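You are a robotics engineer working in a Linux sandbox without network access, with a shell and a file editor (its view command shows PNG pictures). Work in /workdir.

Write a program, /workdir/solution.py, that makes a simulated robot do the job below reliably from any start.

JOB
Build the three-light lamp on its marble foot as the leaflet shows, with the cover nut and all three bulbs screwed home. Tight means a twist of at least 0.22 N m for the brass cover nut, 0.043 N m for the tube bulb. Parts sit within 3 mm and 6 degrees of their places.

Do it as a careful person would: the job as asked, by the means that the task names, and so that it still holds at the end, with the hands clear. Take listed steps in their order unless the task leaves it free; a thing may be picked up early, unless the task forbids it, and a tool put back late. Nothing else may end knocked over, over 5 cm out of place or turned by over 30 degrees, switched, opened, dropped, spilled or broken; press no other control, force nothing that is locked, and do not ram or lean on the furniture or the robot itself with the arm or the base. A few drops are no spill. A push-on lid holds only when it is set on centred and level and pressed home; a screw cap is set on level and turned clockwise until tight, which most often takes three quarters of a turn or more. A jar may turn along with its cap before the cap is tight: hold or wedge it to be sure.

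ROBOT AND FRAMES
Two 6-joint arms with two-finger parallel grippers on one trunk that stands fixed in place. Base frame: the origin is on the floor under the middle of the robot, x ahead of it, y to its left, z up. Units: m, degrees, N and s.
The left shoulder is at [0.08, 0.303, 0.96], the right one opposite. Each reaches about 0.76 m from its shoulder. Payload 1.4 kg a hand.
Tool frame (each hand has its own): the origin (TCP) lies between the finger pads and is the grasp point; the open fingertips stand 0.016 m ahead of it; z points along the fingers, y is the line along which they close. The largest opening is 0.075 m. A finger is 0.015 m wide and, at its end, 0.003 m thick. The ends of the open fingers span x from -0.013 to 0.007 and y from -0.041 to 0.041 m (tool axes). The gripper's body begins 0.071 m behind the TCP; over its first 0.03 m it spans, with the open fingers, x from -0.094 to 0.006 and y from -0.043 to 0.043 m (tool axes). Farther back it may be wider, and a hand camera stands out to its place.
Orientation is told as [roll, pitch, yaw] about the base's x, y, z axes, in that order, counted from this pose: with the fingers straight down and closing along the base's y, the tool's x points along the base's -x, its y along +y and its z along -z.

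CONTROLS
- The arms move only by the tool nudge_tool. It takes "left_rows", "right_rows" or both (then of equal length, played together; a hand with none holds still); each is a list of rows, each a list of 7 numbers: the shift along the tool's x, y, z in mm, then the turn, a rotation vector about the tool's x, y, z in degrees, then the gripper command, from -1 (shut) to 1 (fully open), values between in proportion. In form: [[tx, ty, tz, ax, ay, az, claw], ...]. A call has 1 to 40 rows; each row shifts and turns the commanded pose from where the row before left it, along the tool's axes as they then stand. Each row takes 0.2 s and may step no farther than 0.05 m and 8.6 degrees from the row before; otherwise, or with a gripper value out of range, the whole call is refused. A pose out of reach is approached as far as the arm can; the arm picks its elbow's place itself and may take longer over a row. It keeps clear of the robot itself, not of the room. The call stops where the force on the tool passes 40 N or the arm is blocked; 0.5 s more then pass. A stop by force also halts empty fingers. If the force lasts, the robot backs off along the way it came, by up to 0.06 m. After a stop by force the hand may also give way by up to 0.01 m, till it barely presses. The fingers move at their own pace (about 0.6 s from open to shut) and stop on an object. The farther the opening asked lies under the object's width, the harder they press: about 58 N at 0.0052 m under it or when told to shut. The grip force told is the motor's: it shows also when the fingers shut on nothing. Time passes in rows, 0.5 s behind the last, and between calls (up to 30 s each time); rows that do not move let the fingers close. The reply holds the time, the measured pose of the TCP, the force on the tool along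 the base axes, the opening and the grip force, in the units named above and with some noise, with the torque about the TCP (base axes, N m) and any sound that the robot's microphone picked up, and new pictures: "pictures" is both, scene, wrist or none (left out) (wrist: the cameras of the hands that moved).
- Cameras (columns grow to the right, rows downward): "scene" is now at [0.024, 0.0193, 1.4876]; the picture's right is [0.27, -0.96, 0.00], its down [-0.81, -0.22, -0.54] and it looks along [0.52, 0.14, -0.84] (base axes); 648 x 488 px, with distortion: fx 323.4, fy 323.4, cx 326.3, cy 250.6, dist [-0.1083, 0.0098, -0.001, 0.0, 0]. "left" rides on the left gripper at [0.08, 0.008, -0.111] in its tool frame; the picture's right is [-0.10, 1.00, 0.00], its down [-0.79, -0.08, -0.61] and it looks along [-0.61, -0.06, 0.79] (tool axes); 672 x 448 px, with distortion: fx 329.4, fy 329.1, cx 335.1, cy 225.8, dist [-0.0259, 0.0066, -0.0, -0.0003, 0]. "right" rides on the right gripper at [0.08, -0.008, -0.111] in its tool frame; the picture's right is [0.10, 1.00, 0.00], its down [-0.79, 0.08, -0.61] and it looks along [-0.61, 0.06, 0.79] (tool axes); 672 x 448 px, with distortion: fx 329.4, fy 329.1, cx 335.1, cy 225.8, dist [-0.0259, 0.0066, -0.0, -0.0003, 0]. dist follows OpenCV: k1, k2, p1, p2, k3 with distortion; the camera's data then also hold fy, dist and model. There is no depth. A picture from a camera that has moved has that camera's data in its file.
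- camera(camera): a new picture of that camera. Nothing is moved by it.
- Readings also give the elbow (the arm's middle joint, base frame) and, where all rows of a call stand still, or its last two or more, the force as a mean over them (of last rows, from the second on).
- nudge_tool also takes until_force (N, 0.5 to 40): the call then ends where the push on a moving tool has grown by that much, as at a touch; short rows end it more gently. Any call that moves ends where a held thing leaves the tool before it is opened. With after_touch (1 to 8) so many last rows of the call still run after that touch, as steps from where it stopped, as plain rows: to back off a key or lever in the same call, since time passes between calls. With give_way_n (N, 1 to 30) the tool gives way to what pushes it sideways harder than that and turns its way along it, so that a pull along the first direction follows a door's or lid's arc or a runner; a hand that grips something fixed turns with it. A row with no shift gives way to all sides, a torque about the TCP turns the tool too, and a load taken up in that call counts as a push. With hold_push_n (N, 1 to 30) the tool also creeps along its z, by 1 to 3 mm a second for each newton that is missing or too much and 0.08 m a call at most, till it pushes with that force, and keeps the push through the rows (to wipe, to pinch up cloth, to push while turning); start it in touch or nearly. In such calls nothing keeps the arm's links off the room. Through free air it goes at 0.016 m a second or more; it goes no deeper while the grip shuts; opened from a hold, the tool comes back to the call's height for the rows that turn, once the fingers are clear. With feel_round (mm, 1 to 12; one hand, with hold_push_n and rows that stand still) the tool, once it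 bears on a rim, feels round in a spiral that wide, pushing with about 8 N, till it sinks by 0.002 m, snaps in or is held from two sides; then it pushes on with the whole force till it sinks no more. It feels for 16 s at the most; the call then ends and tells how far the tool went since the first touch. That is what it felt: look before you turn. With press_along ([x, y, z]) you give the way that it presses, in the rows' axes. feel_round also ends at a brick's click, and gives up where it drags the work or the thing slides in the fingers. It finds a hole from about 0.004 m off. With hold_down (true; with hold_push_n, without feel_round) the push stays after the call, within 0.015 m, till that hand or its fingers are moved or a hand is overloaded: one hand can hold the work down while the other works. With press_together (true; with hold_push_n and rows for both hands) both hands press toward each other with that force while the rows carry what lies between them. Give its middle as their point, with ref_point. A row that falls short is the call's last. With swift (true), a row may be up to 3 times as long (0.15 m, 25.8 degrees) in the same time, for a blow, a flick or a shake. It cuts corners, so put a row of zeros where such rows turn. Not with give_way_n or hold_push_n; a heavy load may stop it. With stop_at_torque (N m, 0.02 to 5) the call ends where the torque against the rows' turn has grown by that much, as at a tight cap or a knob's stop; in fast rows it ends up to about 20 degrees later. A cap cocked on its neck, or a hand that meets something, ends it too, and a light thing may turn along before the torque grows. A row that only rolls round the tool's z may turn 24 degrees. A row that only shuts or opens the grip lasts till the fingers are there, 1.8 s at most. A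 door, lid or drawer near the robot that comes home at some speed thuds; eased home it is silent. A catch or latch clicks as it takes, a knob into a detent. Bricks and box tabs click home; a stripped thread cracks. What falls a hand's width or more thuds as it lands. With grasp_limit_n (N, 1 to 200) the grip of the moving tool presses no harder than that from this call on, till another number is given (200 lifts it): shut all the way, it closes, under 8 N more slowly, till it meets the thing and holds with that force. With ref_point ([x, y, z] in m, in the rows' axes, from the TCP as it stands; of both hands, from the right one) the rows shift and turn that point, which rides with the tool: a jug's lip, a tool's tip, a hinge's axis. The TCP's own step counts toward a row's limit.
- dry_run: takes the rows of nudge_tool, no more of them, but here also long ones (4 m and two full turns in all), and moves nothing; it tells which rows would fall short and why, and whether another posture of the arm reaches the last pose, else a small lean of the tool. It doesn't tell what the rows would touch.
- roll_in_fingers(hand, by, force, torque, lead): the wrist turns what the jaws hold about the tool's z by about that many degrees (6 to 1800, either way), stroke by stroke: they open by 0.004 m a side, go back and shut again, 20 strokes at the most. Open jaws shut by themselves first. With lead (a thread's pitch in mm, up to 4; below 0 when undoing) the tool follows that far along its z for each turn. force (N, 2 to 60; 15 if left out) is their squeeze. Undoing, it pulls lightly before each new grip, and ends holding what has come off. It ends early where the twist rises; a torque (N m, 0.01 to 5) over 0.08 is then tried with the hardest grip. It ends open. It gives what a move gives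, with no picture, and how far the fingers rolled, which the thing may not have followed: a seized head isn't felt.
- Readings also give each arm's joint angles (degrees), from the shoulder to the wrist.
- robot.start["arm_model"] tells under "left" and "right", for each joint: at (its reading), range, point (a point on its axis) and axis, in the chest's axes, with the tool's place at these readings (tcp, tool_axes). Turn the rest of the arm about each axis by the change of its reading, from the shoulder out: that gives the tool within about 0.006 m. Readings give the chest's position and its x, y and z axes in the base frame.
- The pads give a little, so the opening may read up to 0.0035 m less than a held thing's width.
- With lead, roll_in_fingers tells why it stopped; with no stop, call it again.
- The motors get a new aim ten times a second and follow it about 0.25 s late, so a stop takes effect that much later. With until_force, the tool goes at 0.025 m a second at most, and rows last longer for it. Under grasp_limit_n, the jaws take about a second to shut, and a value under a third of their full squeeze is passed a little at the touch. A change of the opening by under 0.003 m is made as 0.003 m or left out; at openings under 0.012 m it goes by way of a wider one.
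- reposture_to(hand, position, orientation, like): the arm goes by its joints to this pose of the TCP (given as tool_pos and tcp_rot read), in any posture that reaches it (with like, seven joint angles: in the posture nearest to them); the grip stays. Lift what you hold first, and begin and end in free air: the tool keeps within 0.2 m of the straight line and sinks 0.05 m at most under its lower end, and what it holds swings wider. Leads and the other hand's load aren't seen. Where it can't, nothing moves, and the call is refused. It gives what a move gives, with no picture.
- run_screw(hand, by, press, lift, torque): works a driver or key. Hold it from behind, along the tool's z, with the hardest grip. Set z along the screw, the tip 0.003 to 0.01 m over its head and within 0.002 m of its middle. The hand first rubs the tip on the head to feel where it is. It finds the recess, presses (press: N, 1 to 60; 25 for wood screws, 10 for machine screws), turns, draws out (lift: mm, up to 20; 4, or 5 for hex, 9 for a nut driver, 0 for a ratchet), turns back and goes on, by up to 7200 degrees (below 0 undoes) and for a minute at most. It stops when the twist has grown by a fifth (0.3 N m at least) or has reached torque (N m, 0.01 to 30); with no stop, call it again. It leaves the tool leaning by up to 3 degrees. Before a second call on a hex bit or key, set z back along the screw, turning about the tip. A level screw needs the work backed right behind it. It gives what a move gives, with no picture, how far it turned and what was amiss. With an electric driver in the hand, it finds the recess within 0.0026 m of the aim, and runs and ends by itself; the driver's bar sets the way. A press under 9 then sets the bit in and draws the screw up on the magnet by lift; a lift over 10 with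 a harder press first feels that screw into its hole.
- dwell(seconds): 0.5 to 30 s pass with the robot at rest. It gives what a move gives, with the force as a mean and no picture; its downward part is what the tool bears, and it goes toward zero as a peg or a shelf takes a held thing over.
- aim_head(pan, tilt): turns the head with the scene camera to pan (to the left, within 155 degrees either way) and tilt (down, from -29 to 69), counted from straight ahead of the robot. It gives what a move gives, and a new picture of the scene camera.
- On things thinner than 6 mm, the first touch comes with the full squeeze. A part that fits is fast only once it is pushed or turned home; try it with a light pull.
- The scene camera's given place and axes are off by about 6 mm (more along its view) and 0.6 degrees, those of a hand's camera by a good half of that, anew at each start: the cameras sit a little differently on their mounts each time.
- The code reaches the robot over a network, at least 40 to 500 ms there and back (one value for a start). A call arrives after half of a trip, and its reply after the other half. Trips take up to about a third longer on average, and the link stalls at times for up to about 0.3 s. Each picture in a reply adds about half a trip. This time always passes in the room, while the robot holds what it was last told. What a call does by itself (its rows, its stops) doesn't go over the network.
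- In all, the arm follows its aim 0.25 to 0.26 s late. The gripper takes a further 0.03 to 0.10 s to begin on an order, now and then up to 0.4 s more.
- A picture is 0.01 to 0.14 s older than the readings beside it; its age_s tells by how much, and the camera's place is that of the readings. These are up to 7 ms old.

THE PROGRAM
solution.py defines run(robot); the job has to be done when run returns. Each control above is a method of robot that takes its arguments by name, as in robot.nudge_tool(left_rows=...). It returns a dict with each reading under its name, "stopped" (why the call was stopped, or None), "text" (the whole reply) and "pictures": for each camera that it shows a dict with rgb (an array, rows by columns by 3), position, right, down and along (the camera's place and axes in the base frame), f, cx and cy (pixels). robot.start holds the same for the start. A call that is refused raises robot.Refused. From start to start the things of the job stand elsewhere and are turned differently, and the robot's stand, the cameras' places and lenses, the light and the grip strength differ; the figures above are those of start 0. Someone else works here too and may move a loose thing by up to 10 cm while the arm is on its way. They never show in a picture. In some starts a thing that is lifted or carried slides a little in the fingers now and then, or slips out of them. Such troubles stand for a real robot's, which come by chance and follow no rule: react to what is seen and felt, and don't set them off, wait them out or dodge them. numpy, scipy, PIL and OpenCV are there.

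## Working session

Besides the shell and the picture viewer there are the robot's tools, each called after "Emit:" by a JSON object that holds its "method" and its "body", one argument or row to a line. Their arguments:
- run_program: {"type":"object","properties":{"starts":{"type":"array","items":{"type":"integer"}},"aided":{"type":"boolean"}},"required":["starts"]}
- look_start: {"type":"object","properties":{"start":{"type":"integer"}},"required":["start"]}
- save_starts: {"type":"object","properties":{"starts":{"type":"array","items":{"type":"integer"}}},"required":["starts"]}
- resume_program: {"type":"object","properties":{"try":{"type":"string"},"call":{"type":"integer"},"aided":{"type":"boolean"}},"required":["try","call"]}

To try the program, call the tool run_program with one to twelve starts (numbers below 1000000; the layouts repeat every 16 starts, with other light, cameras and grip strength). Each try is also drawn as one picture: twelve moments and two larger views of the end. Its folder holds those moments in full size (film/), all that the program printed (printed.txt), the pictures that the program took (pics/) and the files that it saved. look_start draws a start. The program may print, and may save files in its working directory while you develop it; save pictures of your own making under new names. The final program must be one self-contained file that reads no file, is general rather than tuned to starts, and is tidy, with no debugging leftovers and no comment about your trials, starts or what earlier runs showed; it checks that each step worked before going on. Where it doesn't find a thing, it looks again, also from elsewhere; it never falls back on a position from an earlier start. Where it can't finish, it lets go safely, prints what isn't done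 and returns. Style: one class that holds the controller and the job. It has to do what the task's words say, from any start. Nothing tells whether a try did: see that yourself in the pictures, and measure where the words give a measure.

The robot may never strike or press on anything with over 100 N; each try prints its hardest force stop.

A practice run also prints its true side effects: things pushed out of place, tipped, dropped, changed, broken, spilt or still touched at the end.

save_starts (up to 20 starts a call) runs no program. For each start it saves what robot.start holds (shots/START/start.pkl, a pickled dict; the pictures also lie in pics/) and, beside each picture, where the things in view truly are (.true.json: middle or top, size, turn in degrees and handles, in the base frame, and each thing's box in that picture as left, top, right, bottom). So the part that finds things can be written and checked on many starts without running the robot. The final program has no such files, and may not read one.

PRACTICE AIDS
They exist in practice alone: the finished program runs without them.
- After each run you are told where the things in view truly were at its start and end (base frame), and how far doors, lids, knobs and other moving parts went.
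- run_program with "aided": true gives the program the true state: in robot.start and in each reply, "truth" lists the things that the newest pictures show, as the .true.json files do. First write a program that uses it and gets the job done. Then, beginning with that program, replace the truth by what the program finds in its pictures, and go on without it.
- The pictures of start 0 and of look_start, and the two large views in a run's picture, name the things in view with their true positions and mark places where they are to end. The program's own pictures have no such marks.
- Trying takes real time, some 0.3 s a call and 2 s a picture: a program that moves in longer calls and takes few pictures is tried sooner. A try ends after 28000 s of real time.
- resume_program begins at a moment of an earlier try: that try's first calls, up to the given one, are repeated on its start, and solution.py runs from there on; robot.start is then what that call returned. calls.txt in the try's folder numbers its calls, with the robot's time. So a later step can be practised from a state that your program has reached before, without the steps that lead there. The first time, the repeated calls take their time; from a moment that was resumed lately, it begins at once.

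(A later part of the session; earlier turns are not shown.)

```bash
cd /workdir && grep -v "  fit\|settle\|sight" runs/020_start1/dev.txt
```

```text
314 ===== mount sleeve 1 clock 795.8 real 0 cpu 0
314 leg sleeve direct left 0.02
316 rests sleeve [0.5 0.8 0.4]
319 rests sleeve [4.6 1.5 1.5]
319 SETBACK the sleeve isn't where it was
322 ===== look for lost parts clock 815.5 real 15 cpu 2
322 view left 0.02 [47.2 46.1 27.5]
322 view right 2.25 [86.2 40.3 35.7]
323 view left 0.08 [-48.5  46.3  27.6]
323 view right 6.62 [107.3  42.   36.5]
324 view left 5.5 [ 8.1 47.4 27.9]
324 view right 6.68 [50.9 44.2 30.9]
325   !! ["left hand out of reach, approached as far as the arm can: row 8 (row 8: the arm would meet the robot's body; short by 0.006 m and 5.0 degrees)"]
325 SETBACK the left hand was stopped on its way
325 ===== mount sleeve 1 clock 826.1 real 24 cpu 3
325 leg sleeve direct left 0.52
326 rests sleeve [1.1 0.8 0.9]
328 rests sleeve [-0.6 -1.1 -0.5]
330 gripped sleeve left 8.0 [ 0.6  0.9 -0.8] -1.6 15.6
331 hold moved sleeve [-0.6  0.1  0.6] [0.2 0.1 0.2]
331 ===== mount sleeve 1 clock 842.9 real 39 cpu 4
332 view right 0.99 [40.3 14.5 24.4]
336 hold moved sleeve [-0.1  0.1 -0.5] [ 0.4 -0.1  1.3]
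336 miss [-1.1  0.1 64.1]
339 entered [ 0.4  0.7 -8.5] [-0.9, -0.5, -0.5]
340 lowered [ 0.1  0.  -0.6] [1.0, 0.5, 4.1]
343 seated [ 0.1 -0.2  0.9]
343 seated [-0.6  1.2  0.5]
343 ===== mount sleeve 2 clock 870.5 real 78 cpu 6
343 Traceback (most recent call last):
  File "solution.py", line 14, in run
    try: step[1](*step[2:])
         ~~~~~~~^^^^^^^^^^^
  File "all", line 1807, in bring
IndexError: list index out of range
```

```bash
cd /workdir && wc -l src/*.py devrun.py solution.py && cat solution.py devrun.py
```

```text
   299 src/a_head.py
   142 src/b1_shapes.py
   152 src/b2_fit.py
   223 src/b3_find.py
    91 src/b4_plan.py
   192 src/c_ctl.py
    80 src/d_look.py
   281 src/e_plan.py
   125 src/f_skill.py
   179 src/g_hand.py
    87 src/h_job.py
    32 devrun.py
    17 solution.py
  1900 total
import sys
sys.path.insert(0,'/workdir')
from devrun import *
def run(robot):
    b=Dev(robot,('019_start1',314))
    try:
        for p in b.parts:
            p.tight=True;p.cleared=False
            if p.stack is not None and p.kind in('cup','sleeve'): p.T=b.seat(p.kind,p.stack)
        n=0
        while (step:=b.next_step()) and n<4:
            b.mark(step[0])
            if step[0].startswith('tighten'): break
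            try: step[1](*step[2:])
            except Setback as e: b.say('SETBACK',e);n+=1;b.recover()
    except Exception:
        b.say(traceback.format_exc())
"""dev wrapper: logging, checkpoints, fit pictures"""
import sys,pickle,glob,time,os,traceback
sys.path.insert(0,'/workdir')
exec(compile(''.join(open(f).read() for f in sorted(glob.glob('/workdir/src/*.py'))),'all','exec'))
from devlib import Rec
from mont import tag
np.set_printoptions(precision=1,suppress=True,linewidth=170)
def crop(v,sh,T,others,t,size=300):
    px=project(v,carry(T,sh.corners))[0]
    lo,hi=np.clip(px.min(0),0,v.rgb.shape[1::-1]),np.clip(px.max(0),0,v.rgb.shape[1::-1]);c=(lo+hi)/2;w=max((hi-lo).max()*1.25,30);s=-size/w
    A=np.c_[np.eye(2)*s,size/2-s*c];im=cv2.warpAffine(v.rgb[:,:,::-1].copy(),A,(size,size),flags=cv2.INTER_CUBIC);im=(255*(im/255.)**.65).astype(np.uint8)
    l=outline(v,sh,T,others,100)
    if len(l.points):
        for p in project(v,carry(T,l.points))[0]@A[:,:2].T+A[:,2]: cv2.circle(im,(int(p[0]*16),int(p[1]*16)),14,(0,255,0),-1,cv2.LINE_AA,4)
    return tag(im,t)
class Dev(LampBuilder):
    def __init__(s,robot,resume=None):
        r=Rec(robot);LampBuilder.__init__(s,r);s._out=open('dev.txt','w');s._k=0;os.makedirs('fits',exist_ok=True);s._t=time.time()
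        if resume:
            s.__dict__.update(pickle.load(open(f'/workdir/runs/{resume[0]}/ck_{resume[1]}.pkl','rb')));r._n=resume[1]
    def say(s,*a): print(s.robot._n,*[round(float(x),2) if isinstance(x,float) else np.array(x) if isinstance(x,tuple) else x for x in a],file=s._out,flush=True)
    def mark(s,t):
        s.say('=====',t,'clock',s.reply['clock'],'real',round(time.time()-s._t),'cpu',round(time.process_time()))
        d={k:v for k,v in s.__dict__.items() if k[0]!='_' and k not in('robot','guesses')};d['reply']={k:v for k,v in s.reply.items() if k!='pictures'}
        pickle.dump(d,open(f'ck_{s.robot._n}.pkl','wb'))
    def show(s,views,shape,found,others,t):
        s.say('  fit',t,views[0].hand[0],found.share,round(found.length),found.amounts)
        for v in views[:2]:
            s._k+=1;cv2.imwrite(f'fits/{s.robot._n:04d}_{s._k:04d}.jpg',crop(v,shape,found.T,others,f'{s.robot._n}{v.hand[0]} {t} {found.share:.2f}'))
    def heard(s):
        t=[l for l in s.reply['text'].split('\n') if not l.startswith(('left_','right_','left joints','right joints','chest','head','clock','picture'))]
        if t: s.say('  !!',t)
```

```bash
cd /workdir && cat src/a_head.py src/b1_shapes.py
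```

```text
"""Builds the three-light lamp on its marble foot with two soft arms and their cameras.

Lengths are in metres and angles in radians, unless a table or a name says mm or degrees.
Poses are 4 x 4 matrices in the base frame.
"""
from types import SimpleNamespace as Record

import cv2
import numpy as np
from scipy import linalg, ndimage, sparse
from scipy.spatial import cKDTree
from scipy.spatial.transform import Rotation

MM, DEG = 1e-3, np.pi / 180
HANDS = ("left", "right")
SIDE = {"left": 1.0, "right": -1.0}
OTHER = {"left": "right", "right": "left"}
UP = np.array([0.0, 0.0, 1.0])


# ---------------------------------------------------------------- poses

def pose(at=(0, 0, 0), turn=(0, 0, 0)):
    """Pose(s) from a position and a rotation vector."""
    at, turn = np.broadcast_arrays(np.asarray(at, float), np.asarray(turn, float))
    T = np.zeros(at.shape[:-1] + (4, 4))
    T[..., :3, :3] = Rotation.from_rotvec(turn.reshape(-1, 3).copy()).as_matrix().reshape(at.shape + (3,))
    T[..., :3, 3], T[..., 3, 3] = at, 1
    return T


def upright(x, y, z, yaw=0.0):
    return pose((x, y, z), (0, 0, yaw))


def inv(T):
    return np.linalg.inv(T)


def carry(T, points):
    """The points of a frame as seen from outside it."""
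    return points @ np.swapaxes(T[..., :3, :3], -1, -2) + (T[..., None, :3, 3] if T.ndim > 2 else T[:3, 3])


def shifted(T, by):
    T = T.copy()
    T[..., :3, 3] += by
    return T


def turned(T, turn, about):
    """T after a turn, given in the base's axes, about a point."""
    return pose(about, turn) @ pose(-np.asarray(about)) @ T


def turn_between(A, B):
    """Rotation vector, in the base's axes, that takes A to B."""
    return Rotation.from_matrix(B[:3, :3] @ A[:3, :3].T).as_rotvec()


def yaw_of(T):
    return np.arctan2(T[1, 0], T[0, 0])


def lean_of(T):
    return np.arccos(np.clip(T[2, 2], -1, 1))


def wrap(angle, period=2 * np.pi):
    return (angle + period / 2) % period - period / 2


def norm(v):
    return np.linalg.norm(v, axis=-1)


def unit(v):
    return v / np.maximum(norm(v), 1e-12)[..., None]


def skew(v):
    return np.cross(np.eye(3), v[..., None, :])


FINGERS_DOWN = pose(turn=(0, np.pi, 0))


def tool_pose(at, heading, tilt):
    """Tool pose(s) that close level and point `tilt` from straight down towards `heading`."""
    return (pose(at, np.multiply.outer(heading, UP)) @ pose(turn=np.multiply.outer(tilt, (0, -1, 0)))
            @ FINGERS_DOWN)


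# ---------------------------------------------------------------- the arms

JOINT_RANGE = np.array([[-148, 173], [-88, 118], [18, 175], [-88, 88], [2, 178], [-118, 118]]) * DEG
JOINT_SAG = np.array([0, 0.05, 0.03, 0.35, 0.6, 0.6]) * DEG      # per N m
JOINT_PLAY = np.array([0.12, 0.06, 0.05, 0.08, 0.08, 0.1]) * DEG
MOUNT_DOUBT = np.r_[np.array([1.5, 0.6, 0.6, 3, 2, 2]) * DEG, [3 * MM] * 3, [0.35 * DEG] * 3, 0.3]
CHEST = np.array([0, 0, 0.96])


def shoulder(hand):
    return CHEST + (0.06, 0.3 * SIDE[hand], 0)


def forward(hand, q):
    """Tool pose(s), joint points and joint axes at the joint angles q."""
    s = SIDE[hand]
    points = shoulder(hand) + np.array([[0, 0, 0], [0.02, 0, 0], [0.02, 0, 0.264], [-0.04, 0, 0.509],
                                        [-0.04, 0, 0.583], [-0.04, 0, 0.583]])
    axes = np.array([[0, 0, -s], [0, 1, 0], [0, 1, 0], [0, 1, 0], [-s, 0, 0], [0, 1, 0]], float)
    links = pose(points, axes * q[..., None]) @ pose(-points)
    for j in range(1, 6):
        links[..., j, :, :] = links[..., j - 1, :, :] @ links[..., j, :, :]
    tool = links[..., 5, :, :] @ pose(shoulder(hand) + (0.004, -0.1663 * s, 0.583), (s * np.pi / 2, 0, 0))
    return tool, carry(links, points[:, None])[..., 0, :], (links[..., :3, :3] @ axes[..., None])[..., 0]


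def inverse(hand, T, offsets=0.0):
    """Joint angles (elbow up) for tool pose(s), and how far they keep from the joints' ends."""
    s, x, z = SIDE[hand], T[..., :3, 0], T[..., :3, 2]
    wrist = T[..., :3, 3] - 0.1663 * z - 0.044 * x - shoulder(hand)
    out = unit(wrist * (1, 1, 0))
    pitch = np.arctan2((z * out).sum(-1), z[..., 2])
    pitch = np.where(pitch < -np.pi / 2, pitch + 2 * np.pi, pitch)
    r = norm(wrist[..., :2]) - 0.02 - 0.074 * np.sin(pitch)
    h = wrist[..., 2] - 0.074 * np.cos(pitch)
    upper, fore = 0.264, np.hypot(0.06, 0.245)
    cos = (r * r + h * h - upper ** 2 - fore ** 2) / (2 * upper * fore)
    bend = np.arccos(np.clip(cos, -1, 1))
    q2 = np.arctan2(r, h) - np.arctan2(fore * np.sin(bend), upper + fore * np.cos(bend))
    q3 = bend + np.arctan2(0.06, 0.245)
    x0 = out * np.cos(pitch)[..., None] - UP * np.sin(pitch)[..., None]
    q = np.stack([-s * np.arctan2(out[..., 1], out[..., 0]), q2, q3, pitch - q2 - q3,
                  np.arccos(np.clip(-s * (z * np.cross(UP, out)).sum(-1), -1, 1)),
                  -s * np.arctan2((np.cross(x0, x) * z).sum(-1), (x0 * x).sum(-1))], -1)
    room = np.minimum(q - offsets - JOINT_RANGE[:, 0], JOINT_RANGE[:, 1] - q + offsets).min(-1)
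    return q, room - np.maximum(np.abs(cos) - 1, 0)


def joint_sag(hand, q):
    """How far each joint gives under the arm's own weight."""
    T, P, A = forward(hand, q)
    centres = np.array([P[0], (P[1] + P[2]) / 2, (P[2] + P[3]) / 2, (P[3] + P[4]) / 2,
                        P[4] + 0.02 * T[:3, 2], P[4] + 0.08 * T[:3, 2] + 0.01 * T[:3, 0]])
    weights = np.array([0, 12.2, 8.3, 4.5, 3.4, 7.4])
    return JOINT_SAG * [np.cross(weights[j:] @ (centres[j:] - P[j]), -UP) @ A[j] for j in range(6)]


def joint_error(hand, q, errors):
    """True minus read joint angles. errors: six joint offsets, the camera's seat (six), extra sag."""
    return errors[:6] + (1 + errors[12]) * joint_sag(hand, q)


def corrected(hand, q, errors, play=0.0):
    """The move that takes the hand from where it is read to where it truly is."""
    return forward(hand, q + joint_error(hand, q, errors) + play)[0] @ inv(forward(hand, q)[0])


# ---------------------------------------------------------------- cameras

def camera_pose(picture):
    u, _, vt = np.linalg.svd(np.array([picture["right"], picture["down"], picture["along"]], float).T)
    T = pose(picture["position"])
    T[:3, :3] = u @ vt
    return T


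def seated(camera, tool, seat):
    """A camera's pose after the error of its seat, which is given in the tool's axes."""
    axes = tool[:3, :3]
    return shifted(turned(camera, axes @ seat[3:6], camera[:3, 3]), axes @ seat[:3])


def project(view, points):
    """Pixels and depths of points."""
    local = (points - view.T[:3, 3]) @ view.T[:3, :3]
    xy = local[..., :2] / np.maximum(local[..., 2:], 1e-3)
    x, y, r2 = xy[..., 0], xy[..., 1], np.minimum((xy ** 2).sum(-1), 4.0)
    k1, k2, p1, p2, k3 = view.dist
    gain = 1 + r2 * (k1 + r2 * (k2 + r2 * k3))
    bent = np.stack([x * gain + 2 * p1 * x * y + p2 * (r2 + 2 * x * x),
                     y * gain + 2 * p2 * x * y + p1 * (r2 + 2 * y * y)], -1)
    return bent * view.K.diagonal()[:2] + view.K[:2, 2], local[..., 2]


def unproject(view, pixels):
    """Ideal image coordinates (x / z, y / z) of pixels."""
    return cv2.undistortPointsIter(np.float64(pixels).reshape(-1, 1, 2), view.K, view.dist, None, None,
                                   (3, 20, 1e-8)).reshape(-1, 2)


def pixel_rates(T, focal, points):
    """How the pixels of points change as the points move: 2 x 3 for each."""
    axes = np.swapaxes(T[..., :3, :3], -1, -2)
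    local = (axes @ (points - T[..., :3, 3])[..., None])[..., 0]
    depth = np.maximum(local[:, 2:], 0.02)
    return (axes[..., :2, :] - (local[:, :2] / depth)[..., None] * axes[..., 2:, :]) * (focal / depth)[..., None]


def feature_tracks(views):
    """Features that several views share: view index, point index and ideal image coordinates."""
    sift = cv2.SIFT_create(1500, contrastThreshold=0.015, enable_precise_upscale=True)
    spots, marks = [], []
    for view in views:
        grey = (255 * (cv2.cvtColor(view.rgb, cv2.COLOR_RGB2GRAY) / 255) ** 0.7).astype(np.uint8)
        keys, mark = sift.detectAndCompute(grey, cv2.erode(view.open, np.ones((25, 25), np.uint8)))
        spots.append(unproject(view, [key.pt for key in keys]))
        marks.append(np.sqrt(mark / mark.sum(1, keepdims=True)))
    first = np.cumsum([0] + [len(s) for s in spots])
    links = []
    for a in range(len(views)):
        for b in range(a):
            alike = marks[a] @ marks[b].T
            best = np.argpartition(-alike, 1, axis=1)[:, :2]
            gap = 1 - np.take_along_axis(alike, best, 1)
            i = np.flatnonzero((gap[:, 0] < 0.6 * gap[:, 1]) & (alike.argmax(0)[best[:, 0]] == np.arange(len(best))))
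            if len(i) >= 16:
                fits = cv2.findEssentialMat(spots[a][i], spots[b][best[i, 0]], np.eye(3),
                                            cv2.USAC_ACCURATE, 0.999, 0.0025)[1]
                if fits is not None and fits.sum() >= 14:
                    i = i[fits.ravel() > 0]
                    links.append(np.c_[first[a] + i, first[b] + best[i, 0]])
    links = np.vstack(links)
    graph = sparse.coo_matrix((np.ones(len(links)), links.T), shape=(first[-1],) * 2)
    track = sparse.csgraph.connected_components(graph, directed=False)[1]
    owner = np.repeat(np.arange(len(views)), np.diff(first))
    count = np.bincount(track)
    good = ((count >= 3) & (np.bincount(np.unique(np.c_[track, owner], axis=0)[:, 0]) == count))[track]
    return owner[good], np.unique(track[good], return_inverse=True)[1], np.vstack(spots)[good]


def bundle_adjust(views):
    """Finds each arm's errors from what its camera saw, and sets the views' poses.

    Returns the errors by hand, their doubt, and the points in the room that were found on the way."""
    owner, point, seen = feature_tracks(views)
    count, size = point.max() + 1, len(MOUNT_DOUBT)
    doubt = np.concatenate([MOUNT_DOUBT] * 2 + [JOINT_PLAY] * len(views))
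    values = np.zeros(len(doubt))

    def cameras():
        rates = np.zeros((len(views), 6, len(values)))
        for i, view in enumerate(views):
            own = slice(2 * size + 6 * i, 2 * size + 6 * i + 6)
            k = HANDS.index(view.hand) * size
            errors = values[k:k + size]
            move = corrected(view.hand, view.q, errors, values[own])
            view.tool = move @ view.read
            view.T = seated(move @ view.given, view.tool, errors[6:12])
            _, P, A = forward(view.hand, view.q + errors[:6])
            joints = np.c_[np.cross(A, view.T[:3, 3] - P), A].T
            rates[i, :, own] = rates[i, :, k:k + 6] = joints
            rates[i, :, k + 6:k + 12] = np.kron(np.eye(2), view.tool[:3, :3])
            rates[i, :, k + 12] = joints @ joint_sag(view.hand, view.q)
        return np.array([v.T for v in views])[owner], rates.reshape(-1, len(values))

    def summed(index, terms, length):
        total = np.zeros((length,) + terms.shape[1:])
        np.add.at(total, index, terms)
        return total

    T, _ = cameras()
    rays = unit((T[:, :3, :3] @ np.c_[seen, np.ones(len(seen))][..., None])[..., 0])
    guess = np.zeros((count, 3))
    guess[point] = T[:, :3, 3] + 0.5 * rays
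    across = np.eye(3) - rays[:, :, None] * rays[:, None, :]
    X = np.linalg.solve(summed(point, across, count) + 1e-4 * np.eye(3),
                        summed(point, across @ T[:, :3, 3:], count) + 1e-4 * guess[..., None])[..., 0]
    behind = point[((X[point] - T[:, :3, 3]) * rays).sum(1) < 0.08]
    X[behind] = guess[behind]
    rows, columns = np.broadcast_arrays(6 * owner[:, None, None] + np.arange(6)[:, None],
                                        3 * point[:, None, None] + np.arange(3))
    for step in range(24):
        T, rates = cameras()
        arm = X[point] - T[:, :3, 3]
        local = (arm[:, None] @ T[:, :3, :3])[:, 0]
        miss = 330 * (local[:, :2] / np.maximum(local[:, 2:], 0.02) - seen)
        root = np.sqrt((local[:, 2] > 0.03) / (1 + (norm(miss) / max(0.6, 40 * 0.7 ** step)) ** 2)) / 0.4
        by_point = pixel_rates(T, 330, X[point]) * root[:, None, None]
        by_view = np.concatenate([-by_point, by_point @ skew(arm)], 2)
        Jp, Jv, r = by_point.transpose(0, 2, 1), by_view.transpose(0, 2, 1), (miss * root[:, None])[..., None]
        spread = np.linalg.inv(summed(point, Jp @ by_point, count) + 3 * np.eye(3))
        V = sparse.bsr_matrix((spread, np.arange(count), np.arange(count + 1))).tocsr()
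        W = sparse.csr_matrix(((Jv @ by_point).ravel(), (rows.ravel(), columns.ravel())),
                              shape=(6 * len(views), 3 * count))
        S = (sparse.block_diag(list(summed(owner, Jv @ by_view, len(views)))) - W @ V @ W.T).toarray()
        pull = summed(point, Jp @ r, count).ravel()
        slope = summed(owner, Jv @ r, len(views)).ravel() - W @ (V @ pull)
        H = rates.T @ S @ rates + np.diag(doubt ** -2.0)
        change = -np.linalg.solve(H, rates.T @ slope + values / doubt ** 2)
        values += change
        X -= (V @ (pull + W.T @ (rates @ change))).reshape(-1, 3)
    cameras()
    sure = (np.bincount(point, norm(miss) > 1) == 0) & (np.trace(spread, axis1=1, axis2=2) < (4 * MM) ** 2)
    left = np.sqrt(np.linalg.inv(H).diagonal())
    return ({hand: values[k * size:(k + 1) * size] for k, hand in enumerate(HANDS)},
            {hand: left[k * size:(k + 1) * size] for k, hand in enumerate(HANDS)}, X[sure])


# ---------------------------------------------------------------- shapes

BRASS, RED, BLUE, WHITE, BLACK, WOOD, BARE, STEEL = range(8)


class Shape:
    """A skin of four-cornered facets, from lofts: (rings of corners in mm, paint)."""

    def __init__(self, *lofts, spacing=2.0, blank=lambda x, y, z: False):
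        self.lofts, corners, facets, edges, paints = lofts, [], [], [], []
        for rings, paint in lofts:
            n, m = rings.shape[:2]
            v = sum(map(len, corners)) + np.arange(n * m).reshape(n, m)
            f = sum(map(len, facets)) + np.arange((n - 1) * m).reshape(n - 1, m)
            w = np.roll(v, -1, 1)
            corners.append(rings.reshape(-1, 3) * MM)
            facets.append(np.stack([v[:-1], w[:-1], w[1:], v[1:]], -1).reshape(-1, 4))
            edges += [np.stack([v[1:-1], w[1:-1], f[:-1], f[1:]], -1).reshape(-1, 4),
                      np.stack([v[1:], v[:-1], np.roll(f, 1, 1), f], -1).reshape(-1, 4)]
            paints.append(np.full(f.size, paint))
        self.corners, edges = np.vstack(corners), np.vstack(edges)
        self.facets, self.paints = self.corners[np.vstack(facets)], np.concatenate(paints)
        areas = np.cross(self.facets[:, 2] - self.facets[:, 0], self.facets[:, 3] - self.facets[:, 1]) / 2
        self.normals, self.areas = unit(areas), norm(areas)
        lengths = norm(self.corners[edges[:, 1]] - self.corners[edges[:, 0]])
        counts = np.ceil(lengths / (spacing * MM) - 1e-3).astype(int)
        which = np.repeat(np.arange(len(edges)), counts)
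        self.edges = edges[which]
        self.share = (np.arange(len(which)) - (np.cumsum(counts) - counts)[which] + 0.5) / counts[which]
        start, end = self.corners[self.edges[:, 0]], self.corners[self.edges[:, 1]]
        self.spots, self.along = start + self.share[:, None] * (end - start), unit(end - start)
        self.lengths = (lengths / np.maximum(counts, 1))[which]
        self.sides = self.normals[self.edges[:, 2:]]
        self.crease = (((self.sides[:, 0] * self.sides[:, 1]).sum(1) < np.cos(50 * DEG))
                       & ~np.asarray(blank(*self.spots.T / MM)))
        self.middle = (self.corners.min(0) + self.corners.max(0)) / 2
        self.centre = self.areas @ self.facets.mean(1) / self.areas.sum()
        self.radius = norm(self.corners - self.middle).max()
        self.skin = thinned(self.spots, 5 * MM)

    def lofts_at(self, T):
        return [(carry(T, rings * MM) / MM, paint) for rings, paint in self.lofts]


def thinned(points, cell):
    return points[np.unique(np.floor(points / cell), axis=0, return_index=True)[1]]


def lathe(paint, profile, sides=32, at=(0, 0, 0)):
    """A turned body. The profile is r, z, r, z ... from the bottom's middle round the outside."""
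    r, z = np.reshape(profile, (-1, 2)).T[..., None]
    angle = np.arange(sides) * 2 * np.pi / sides
    r = r * (1 + (np.pi / sides) ** 2 / 6)
    return np.stack(np.broadcast_arrays(r * np.cos(angle), r * np.sin(angle), z), -1) + at, paint


def stack(paint, outlines, heights):
    """A body through level outlines, closed at both ends."""
    rings = [np.c_[outline, np.full(len(outline), z)] for outline, z in zip(outlines, heights)]
    return np.array([rings[0] * 0 + rings[0].mean(0), *rings, rings[-1] * 0 + rings[-1].mean(0)]), paint


def oblong(x0, x1, y0, y1):
    return np.array([[x0, y0], [x1, y0], [x1, y1], [x0, y1]], float)


def spun(loft, angle):
    return carry(upright(0, 0, 0, angle), loft[0]), loft[1]


def hub_shape(rim=29.0, floor=6.5, top=17.2, slot=8.2, flare=9.7, boss=9.0, boss_top=20.2, pin_top=21.3):
    def sector(half):
        angle = np.linspace(np.arcsin(half / rim), 120 * DEG - np.arcsin(half / rim), 9)
        return np.vstack([(half / np.sqrt(3), half), rim * np.c_[np.cos(angle), np.sin(angle)]])

    third = [(stack(BRASS, [sector(slot), sector(slot), sector(flare)], [floor, top - 2.5, top])[0][1:], BRASS),
             lathe(STEEL, [2.9, floor, 2.9, pin_top - 2.5, 1.3, pin_top, 0, pin_top], 12, (PIN / MM, 0, 0))]
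    plate = lathe(BRASS, [0, 0, rim, 0, rim, floor, boss, floor, boss, boss_top, 4, boss_top, 4, 0], 36)
    return Shape(plate, *[spun(loft, k * 120 * DEG) for loft in third for k in range(3)],
                 blank=lambda x, y, z: (abs(z - floor) < 0.1) & (np.cos(3 * np.arctan2(y, x)) < 0.6))


def arm_shape(base=14.4, seat=25.0, tube=9.65, inner=-83.3, outer=-60.2, half=7.55, high=13.9, neck=5.8):
    x, z = np.linspace(outer, 1 - base, 11), 7 + 12.2 * np.sin(np.linspace(0, np.pi, 11)) ** 1.5
    slope = np.arctan(np.gradient(z, x))[:, None]
    c, s = neck * np.cos(np.arange(12) * 30 * DEG), neck * np.sin(np.arange(12) * 30 * DEG)
    bow = np.stack(np.broadcast_arrays(x[:, None] - s * np.sin(slope), c, z[:, None] + s * np.cos(slope)), -1)
    return Shape(lathe(BLACK, [0, 0, base, 0, base, seat, tube, seat, tube, seat + 0.1]),
                 lathe(BRASS, [tube, seat, tube, 78.5, tube - 1.2, 80, 7.45, 80, 7.45, 60]),
                 stack(BLACK, [oblong(inner, outer, -half, half)] * 2, [0, high]), (bow, BLACK),
                 lathe(BLACK, [3.1, high, 3.1, high + 0.1, 0, high + 0.1], 12, (-EYE / MM, 0, 0)))


def finger_shape(side):
    z, x, inner, outer = np.array([[-76, -94, 3, 25], [-53, -80, 3, 25], [-32, -45, 1.5, 17.5], [-10, -26, 0, 8],
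                                   [0, -17, 0, 6], [15, -4, 0, 3]]).T
    y = np.sort([side * inner, side * outer], 0)
    return Shape(stack(BLACK, [oblong(x[k], 7, *y[:, k]) for k in range(6)], z))


PIN, EYE = 19.8 * MM, 74.9 * MM        # hub's middle to a pin; an arm's tube to its eye
HOLES = (-52, 0, 52)                   # mm along the block
FINGERS = {side: finger_shape(side) for side in (1, -1)}
PALM = Shape(stack(BLACK, [oblong(-94, 8, -43, 43)] * 2, [-105, -62]))
SHAPES = {
    "foot": Shape(lathe(WHITE, [0, 0, 67.8, 0, 67.8, 14.1, 61.5, 18.3, 3.65, 22.6], 48),
                  lathe(BRASS, [3.65, 22.6, 3.65, 115, 2.5, 118, 0, 118], 16), spacing=3),
    "column": Shape(lathe(RED, [0, 0, 24, 0, 24, 4.7, 15.2, 9.9, 20.5, 17, 22.8, 25, 21.4, 30, 17.3, 38, 12.4, 46.1,
                                20.6, 53, 20.6, 58, 4.2, 58, 4.2, 40])),
    "hub": hub_shape(),
    "arm": arm_shape(),
    "nut": Shape(lathe(BRASS, [0, 0, 27, 0, 27, 2.1, 12, 6.3, 12, 19.1, 13.85, 22.8, 13.95, 28.8, 12.3, 34, 9.1, 38.2,
                               4.8, 41, 0, 41.9])),
    "cup": Shape(lathe(BRASS, [12.5, 0, 23, 0, 25.5, 10.6, 22.9, 10.6, 20.9, 2.6, 10.1, 2.6, 12.5, 0])),
    "sleeve": Shape(lathe(WHITE, [0, 0, 13.45, 0, 13.45, 37, 18.95, 37, 18.95, 40, 13.4, 40, 13.4, 48.2, 12.2, 50,
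                                  9.9, 50, 9.9, 20])),
    "bulb": Shape(lathe(STEEL, [0, 0, 4.1, 0, 6.5, 2.8, 6.5, 13.9, 0, 13.9], 24),
                  lathe(WHITE, [0, 13.9, 9, 13.9, 12, 21.4, 12, 47, 9.55, 54.2, 4.1, 57.6, 0, 57.7], 24)),
    "shade": Shape(lathe(BLUE, [46.5, 0, 48, 0, 27.8, 69, 26.7, 69.6], 40),
                   lathe(WHITE, [26.7, 69.6, 26.7, 69.7, 23.7, 69.7, 23.7, 60], 40), spacing=3),
    "block": Shape(stack(WOOD, [oblong(-80, 80, -22, 22)] * 2, [0, 18]),
                   *[lathe(WOOD, [7.2, 18, 7.2, 18.1, 0, 18.1], 16, (x, 0, 0)) for x in HOLES], spacing=3),
}


def hand_shapes(tool, opening):
    return [(PALM, tool)] + [(FINGERS[s], tool @ pose((0, s * opening / 2, 0))) for s in (1, -1)]


def joined(things, about=np.zeros(3), within=np.inf):
    """Several things, given as (shape, pose), as one shape that is fitted by its edges near a point."""
    def gathered(name, moves):
        return np.concatenate([getattr(shape, name) @ T[:3, :3].T + moves * T[:3, 3] for shape, T in things])

    spots, corners = gathered("spots", 1), gathered("corners", 1)
    near, middle = norm(spots - about) < within, (corners.min(0) + corners.max(0)) / 2
    return Record(spots=spots[near], along=gathered("along", 0)[near], sides=gathered("sides", 0)[near],
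                  lengths=np.concatenate([shape.lengths for shape, _ in things])[near],
                  crease=np.concatenate([shape.crease for shape, _ in things])[near], corners=corners, middle=middle,
                  facets=gathered("facets", 1), normals=gathered("normals", 0), radius=norm(corners - middle).max())
```

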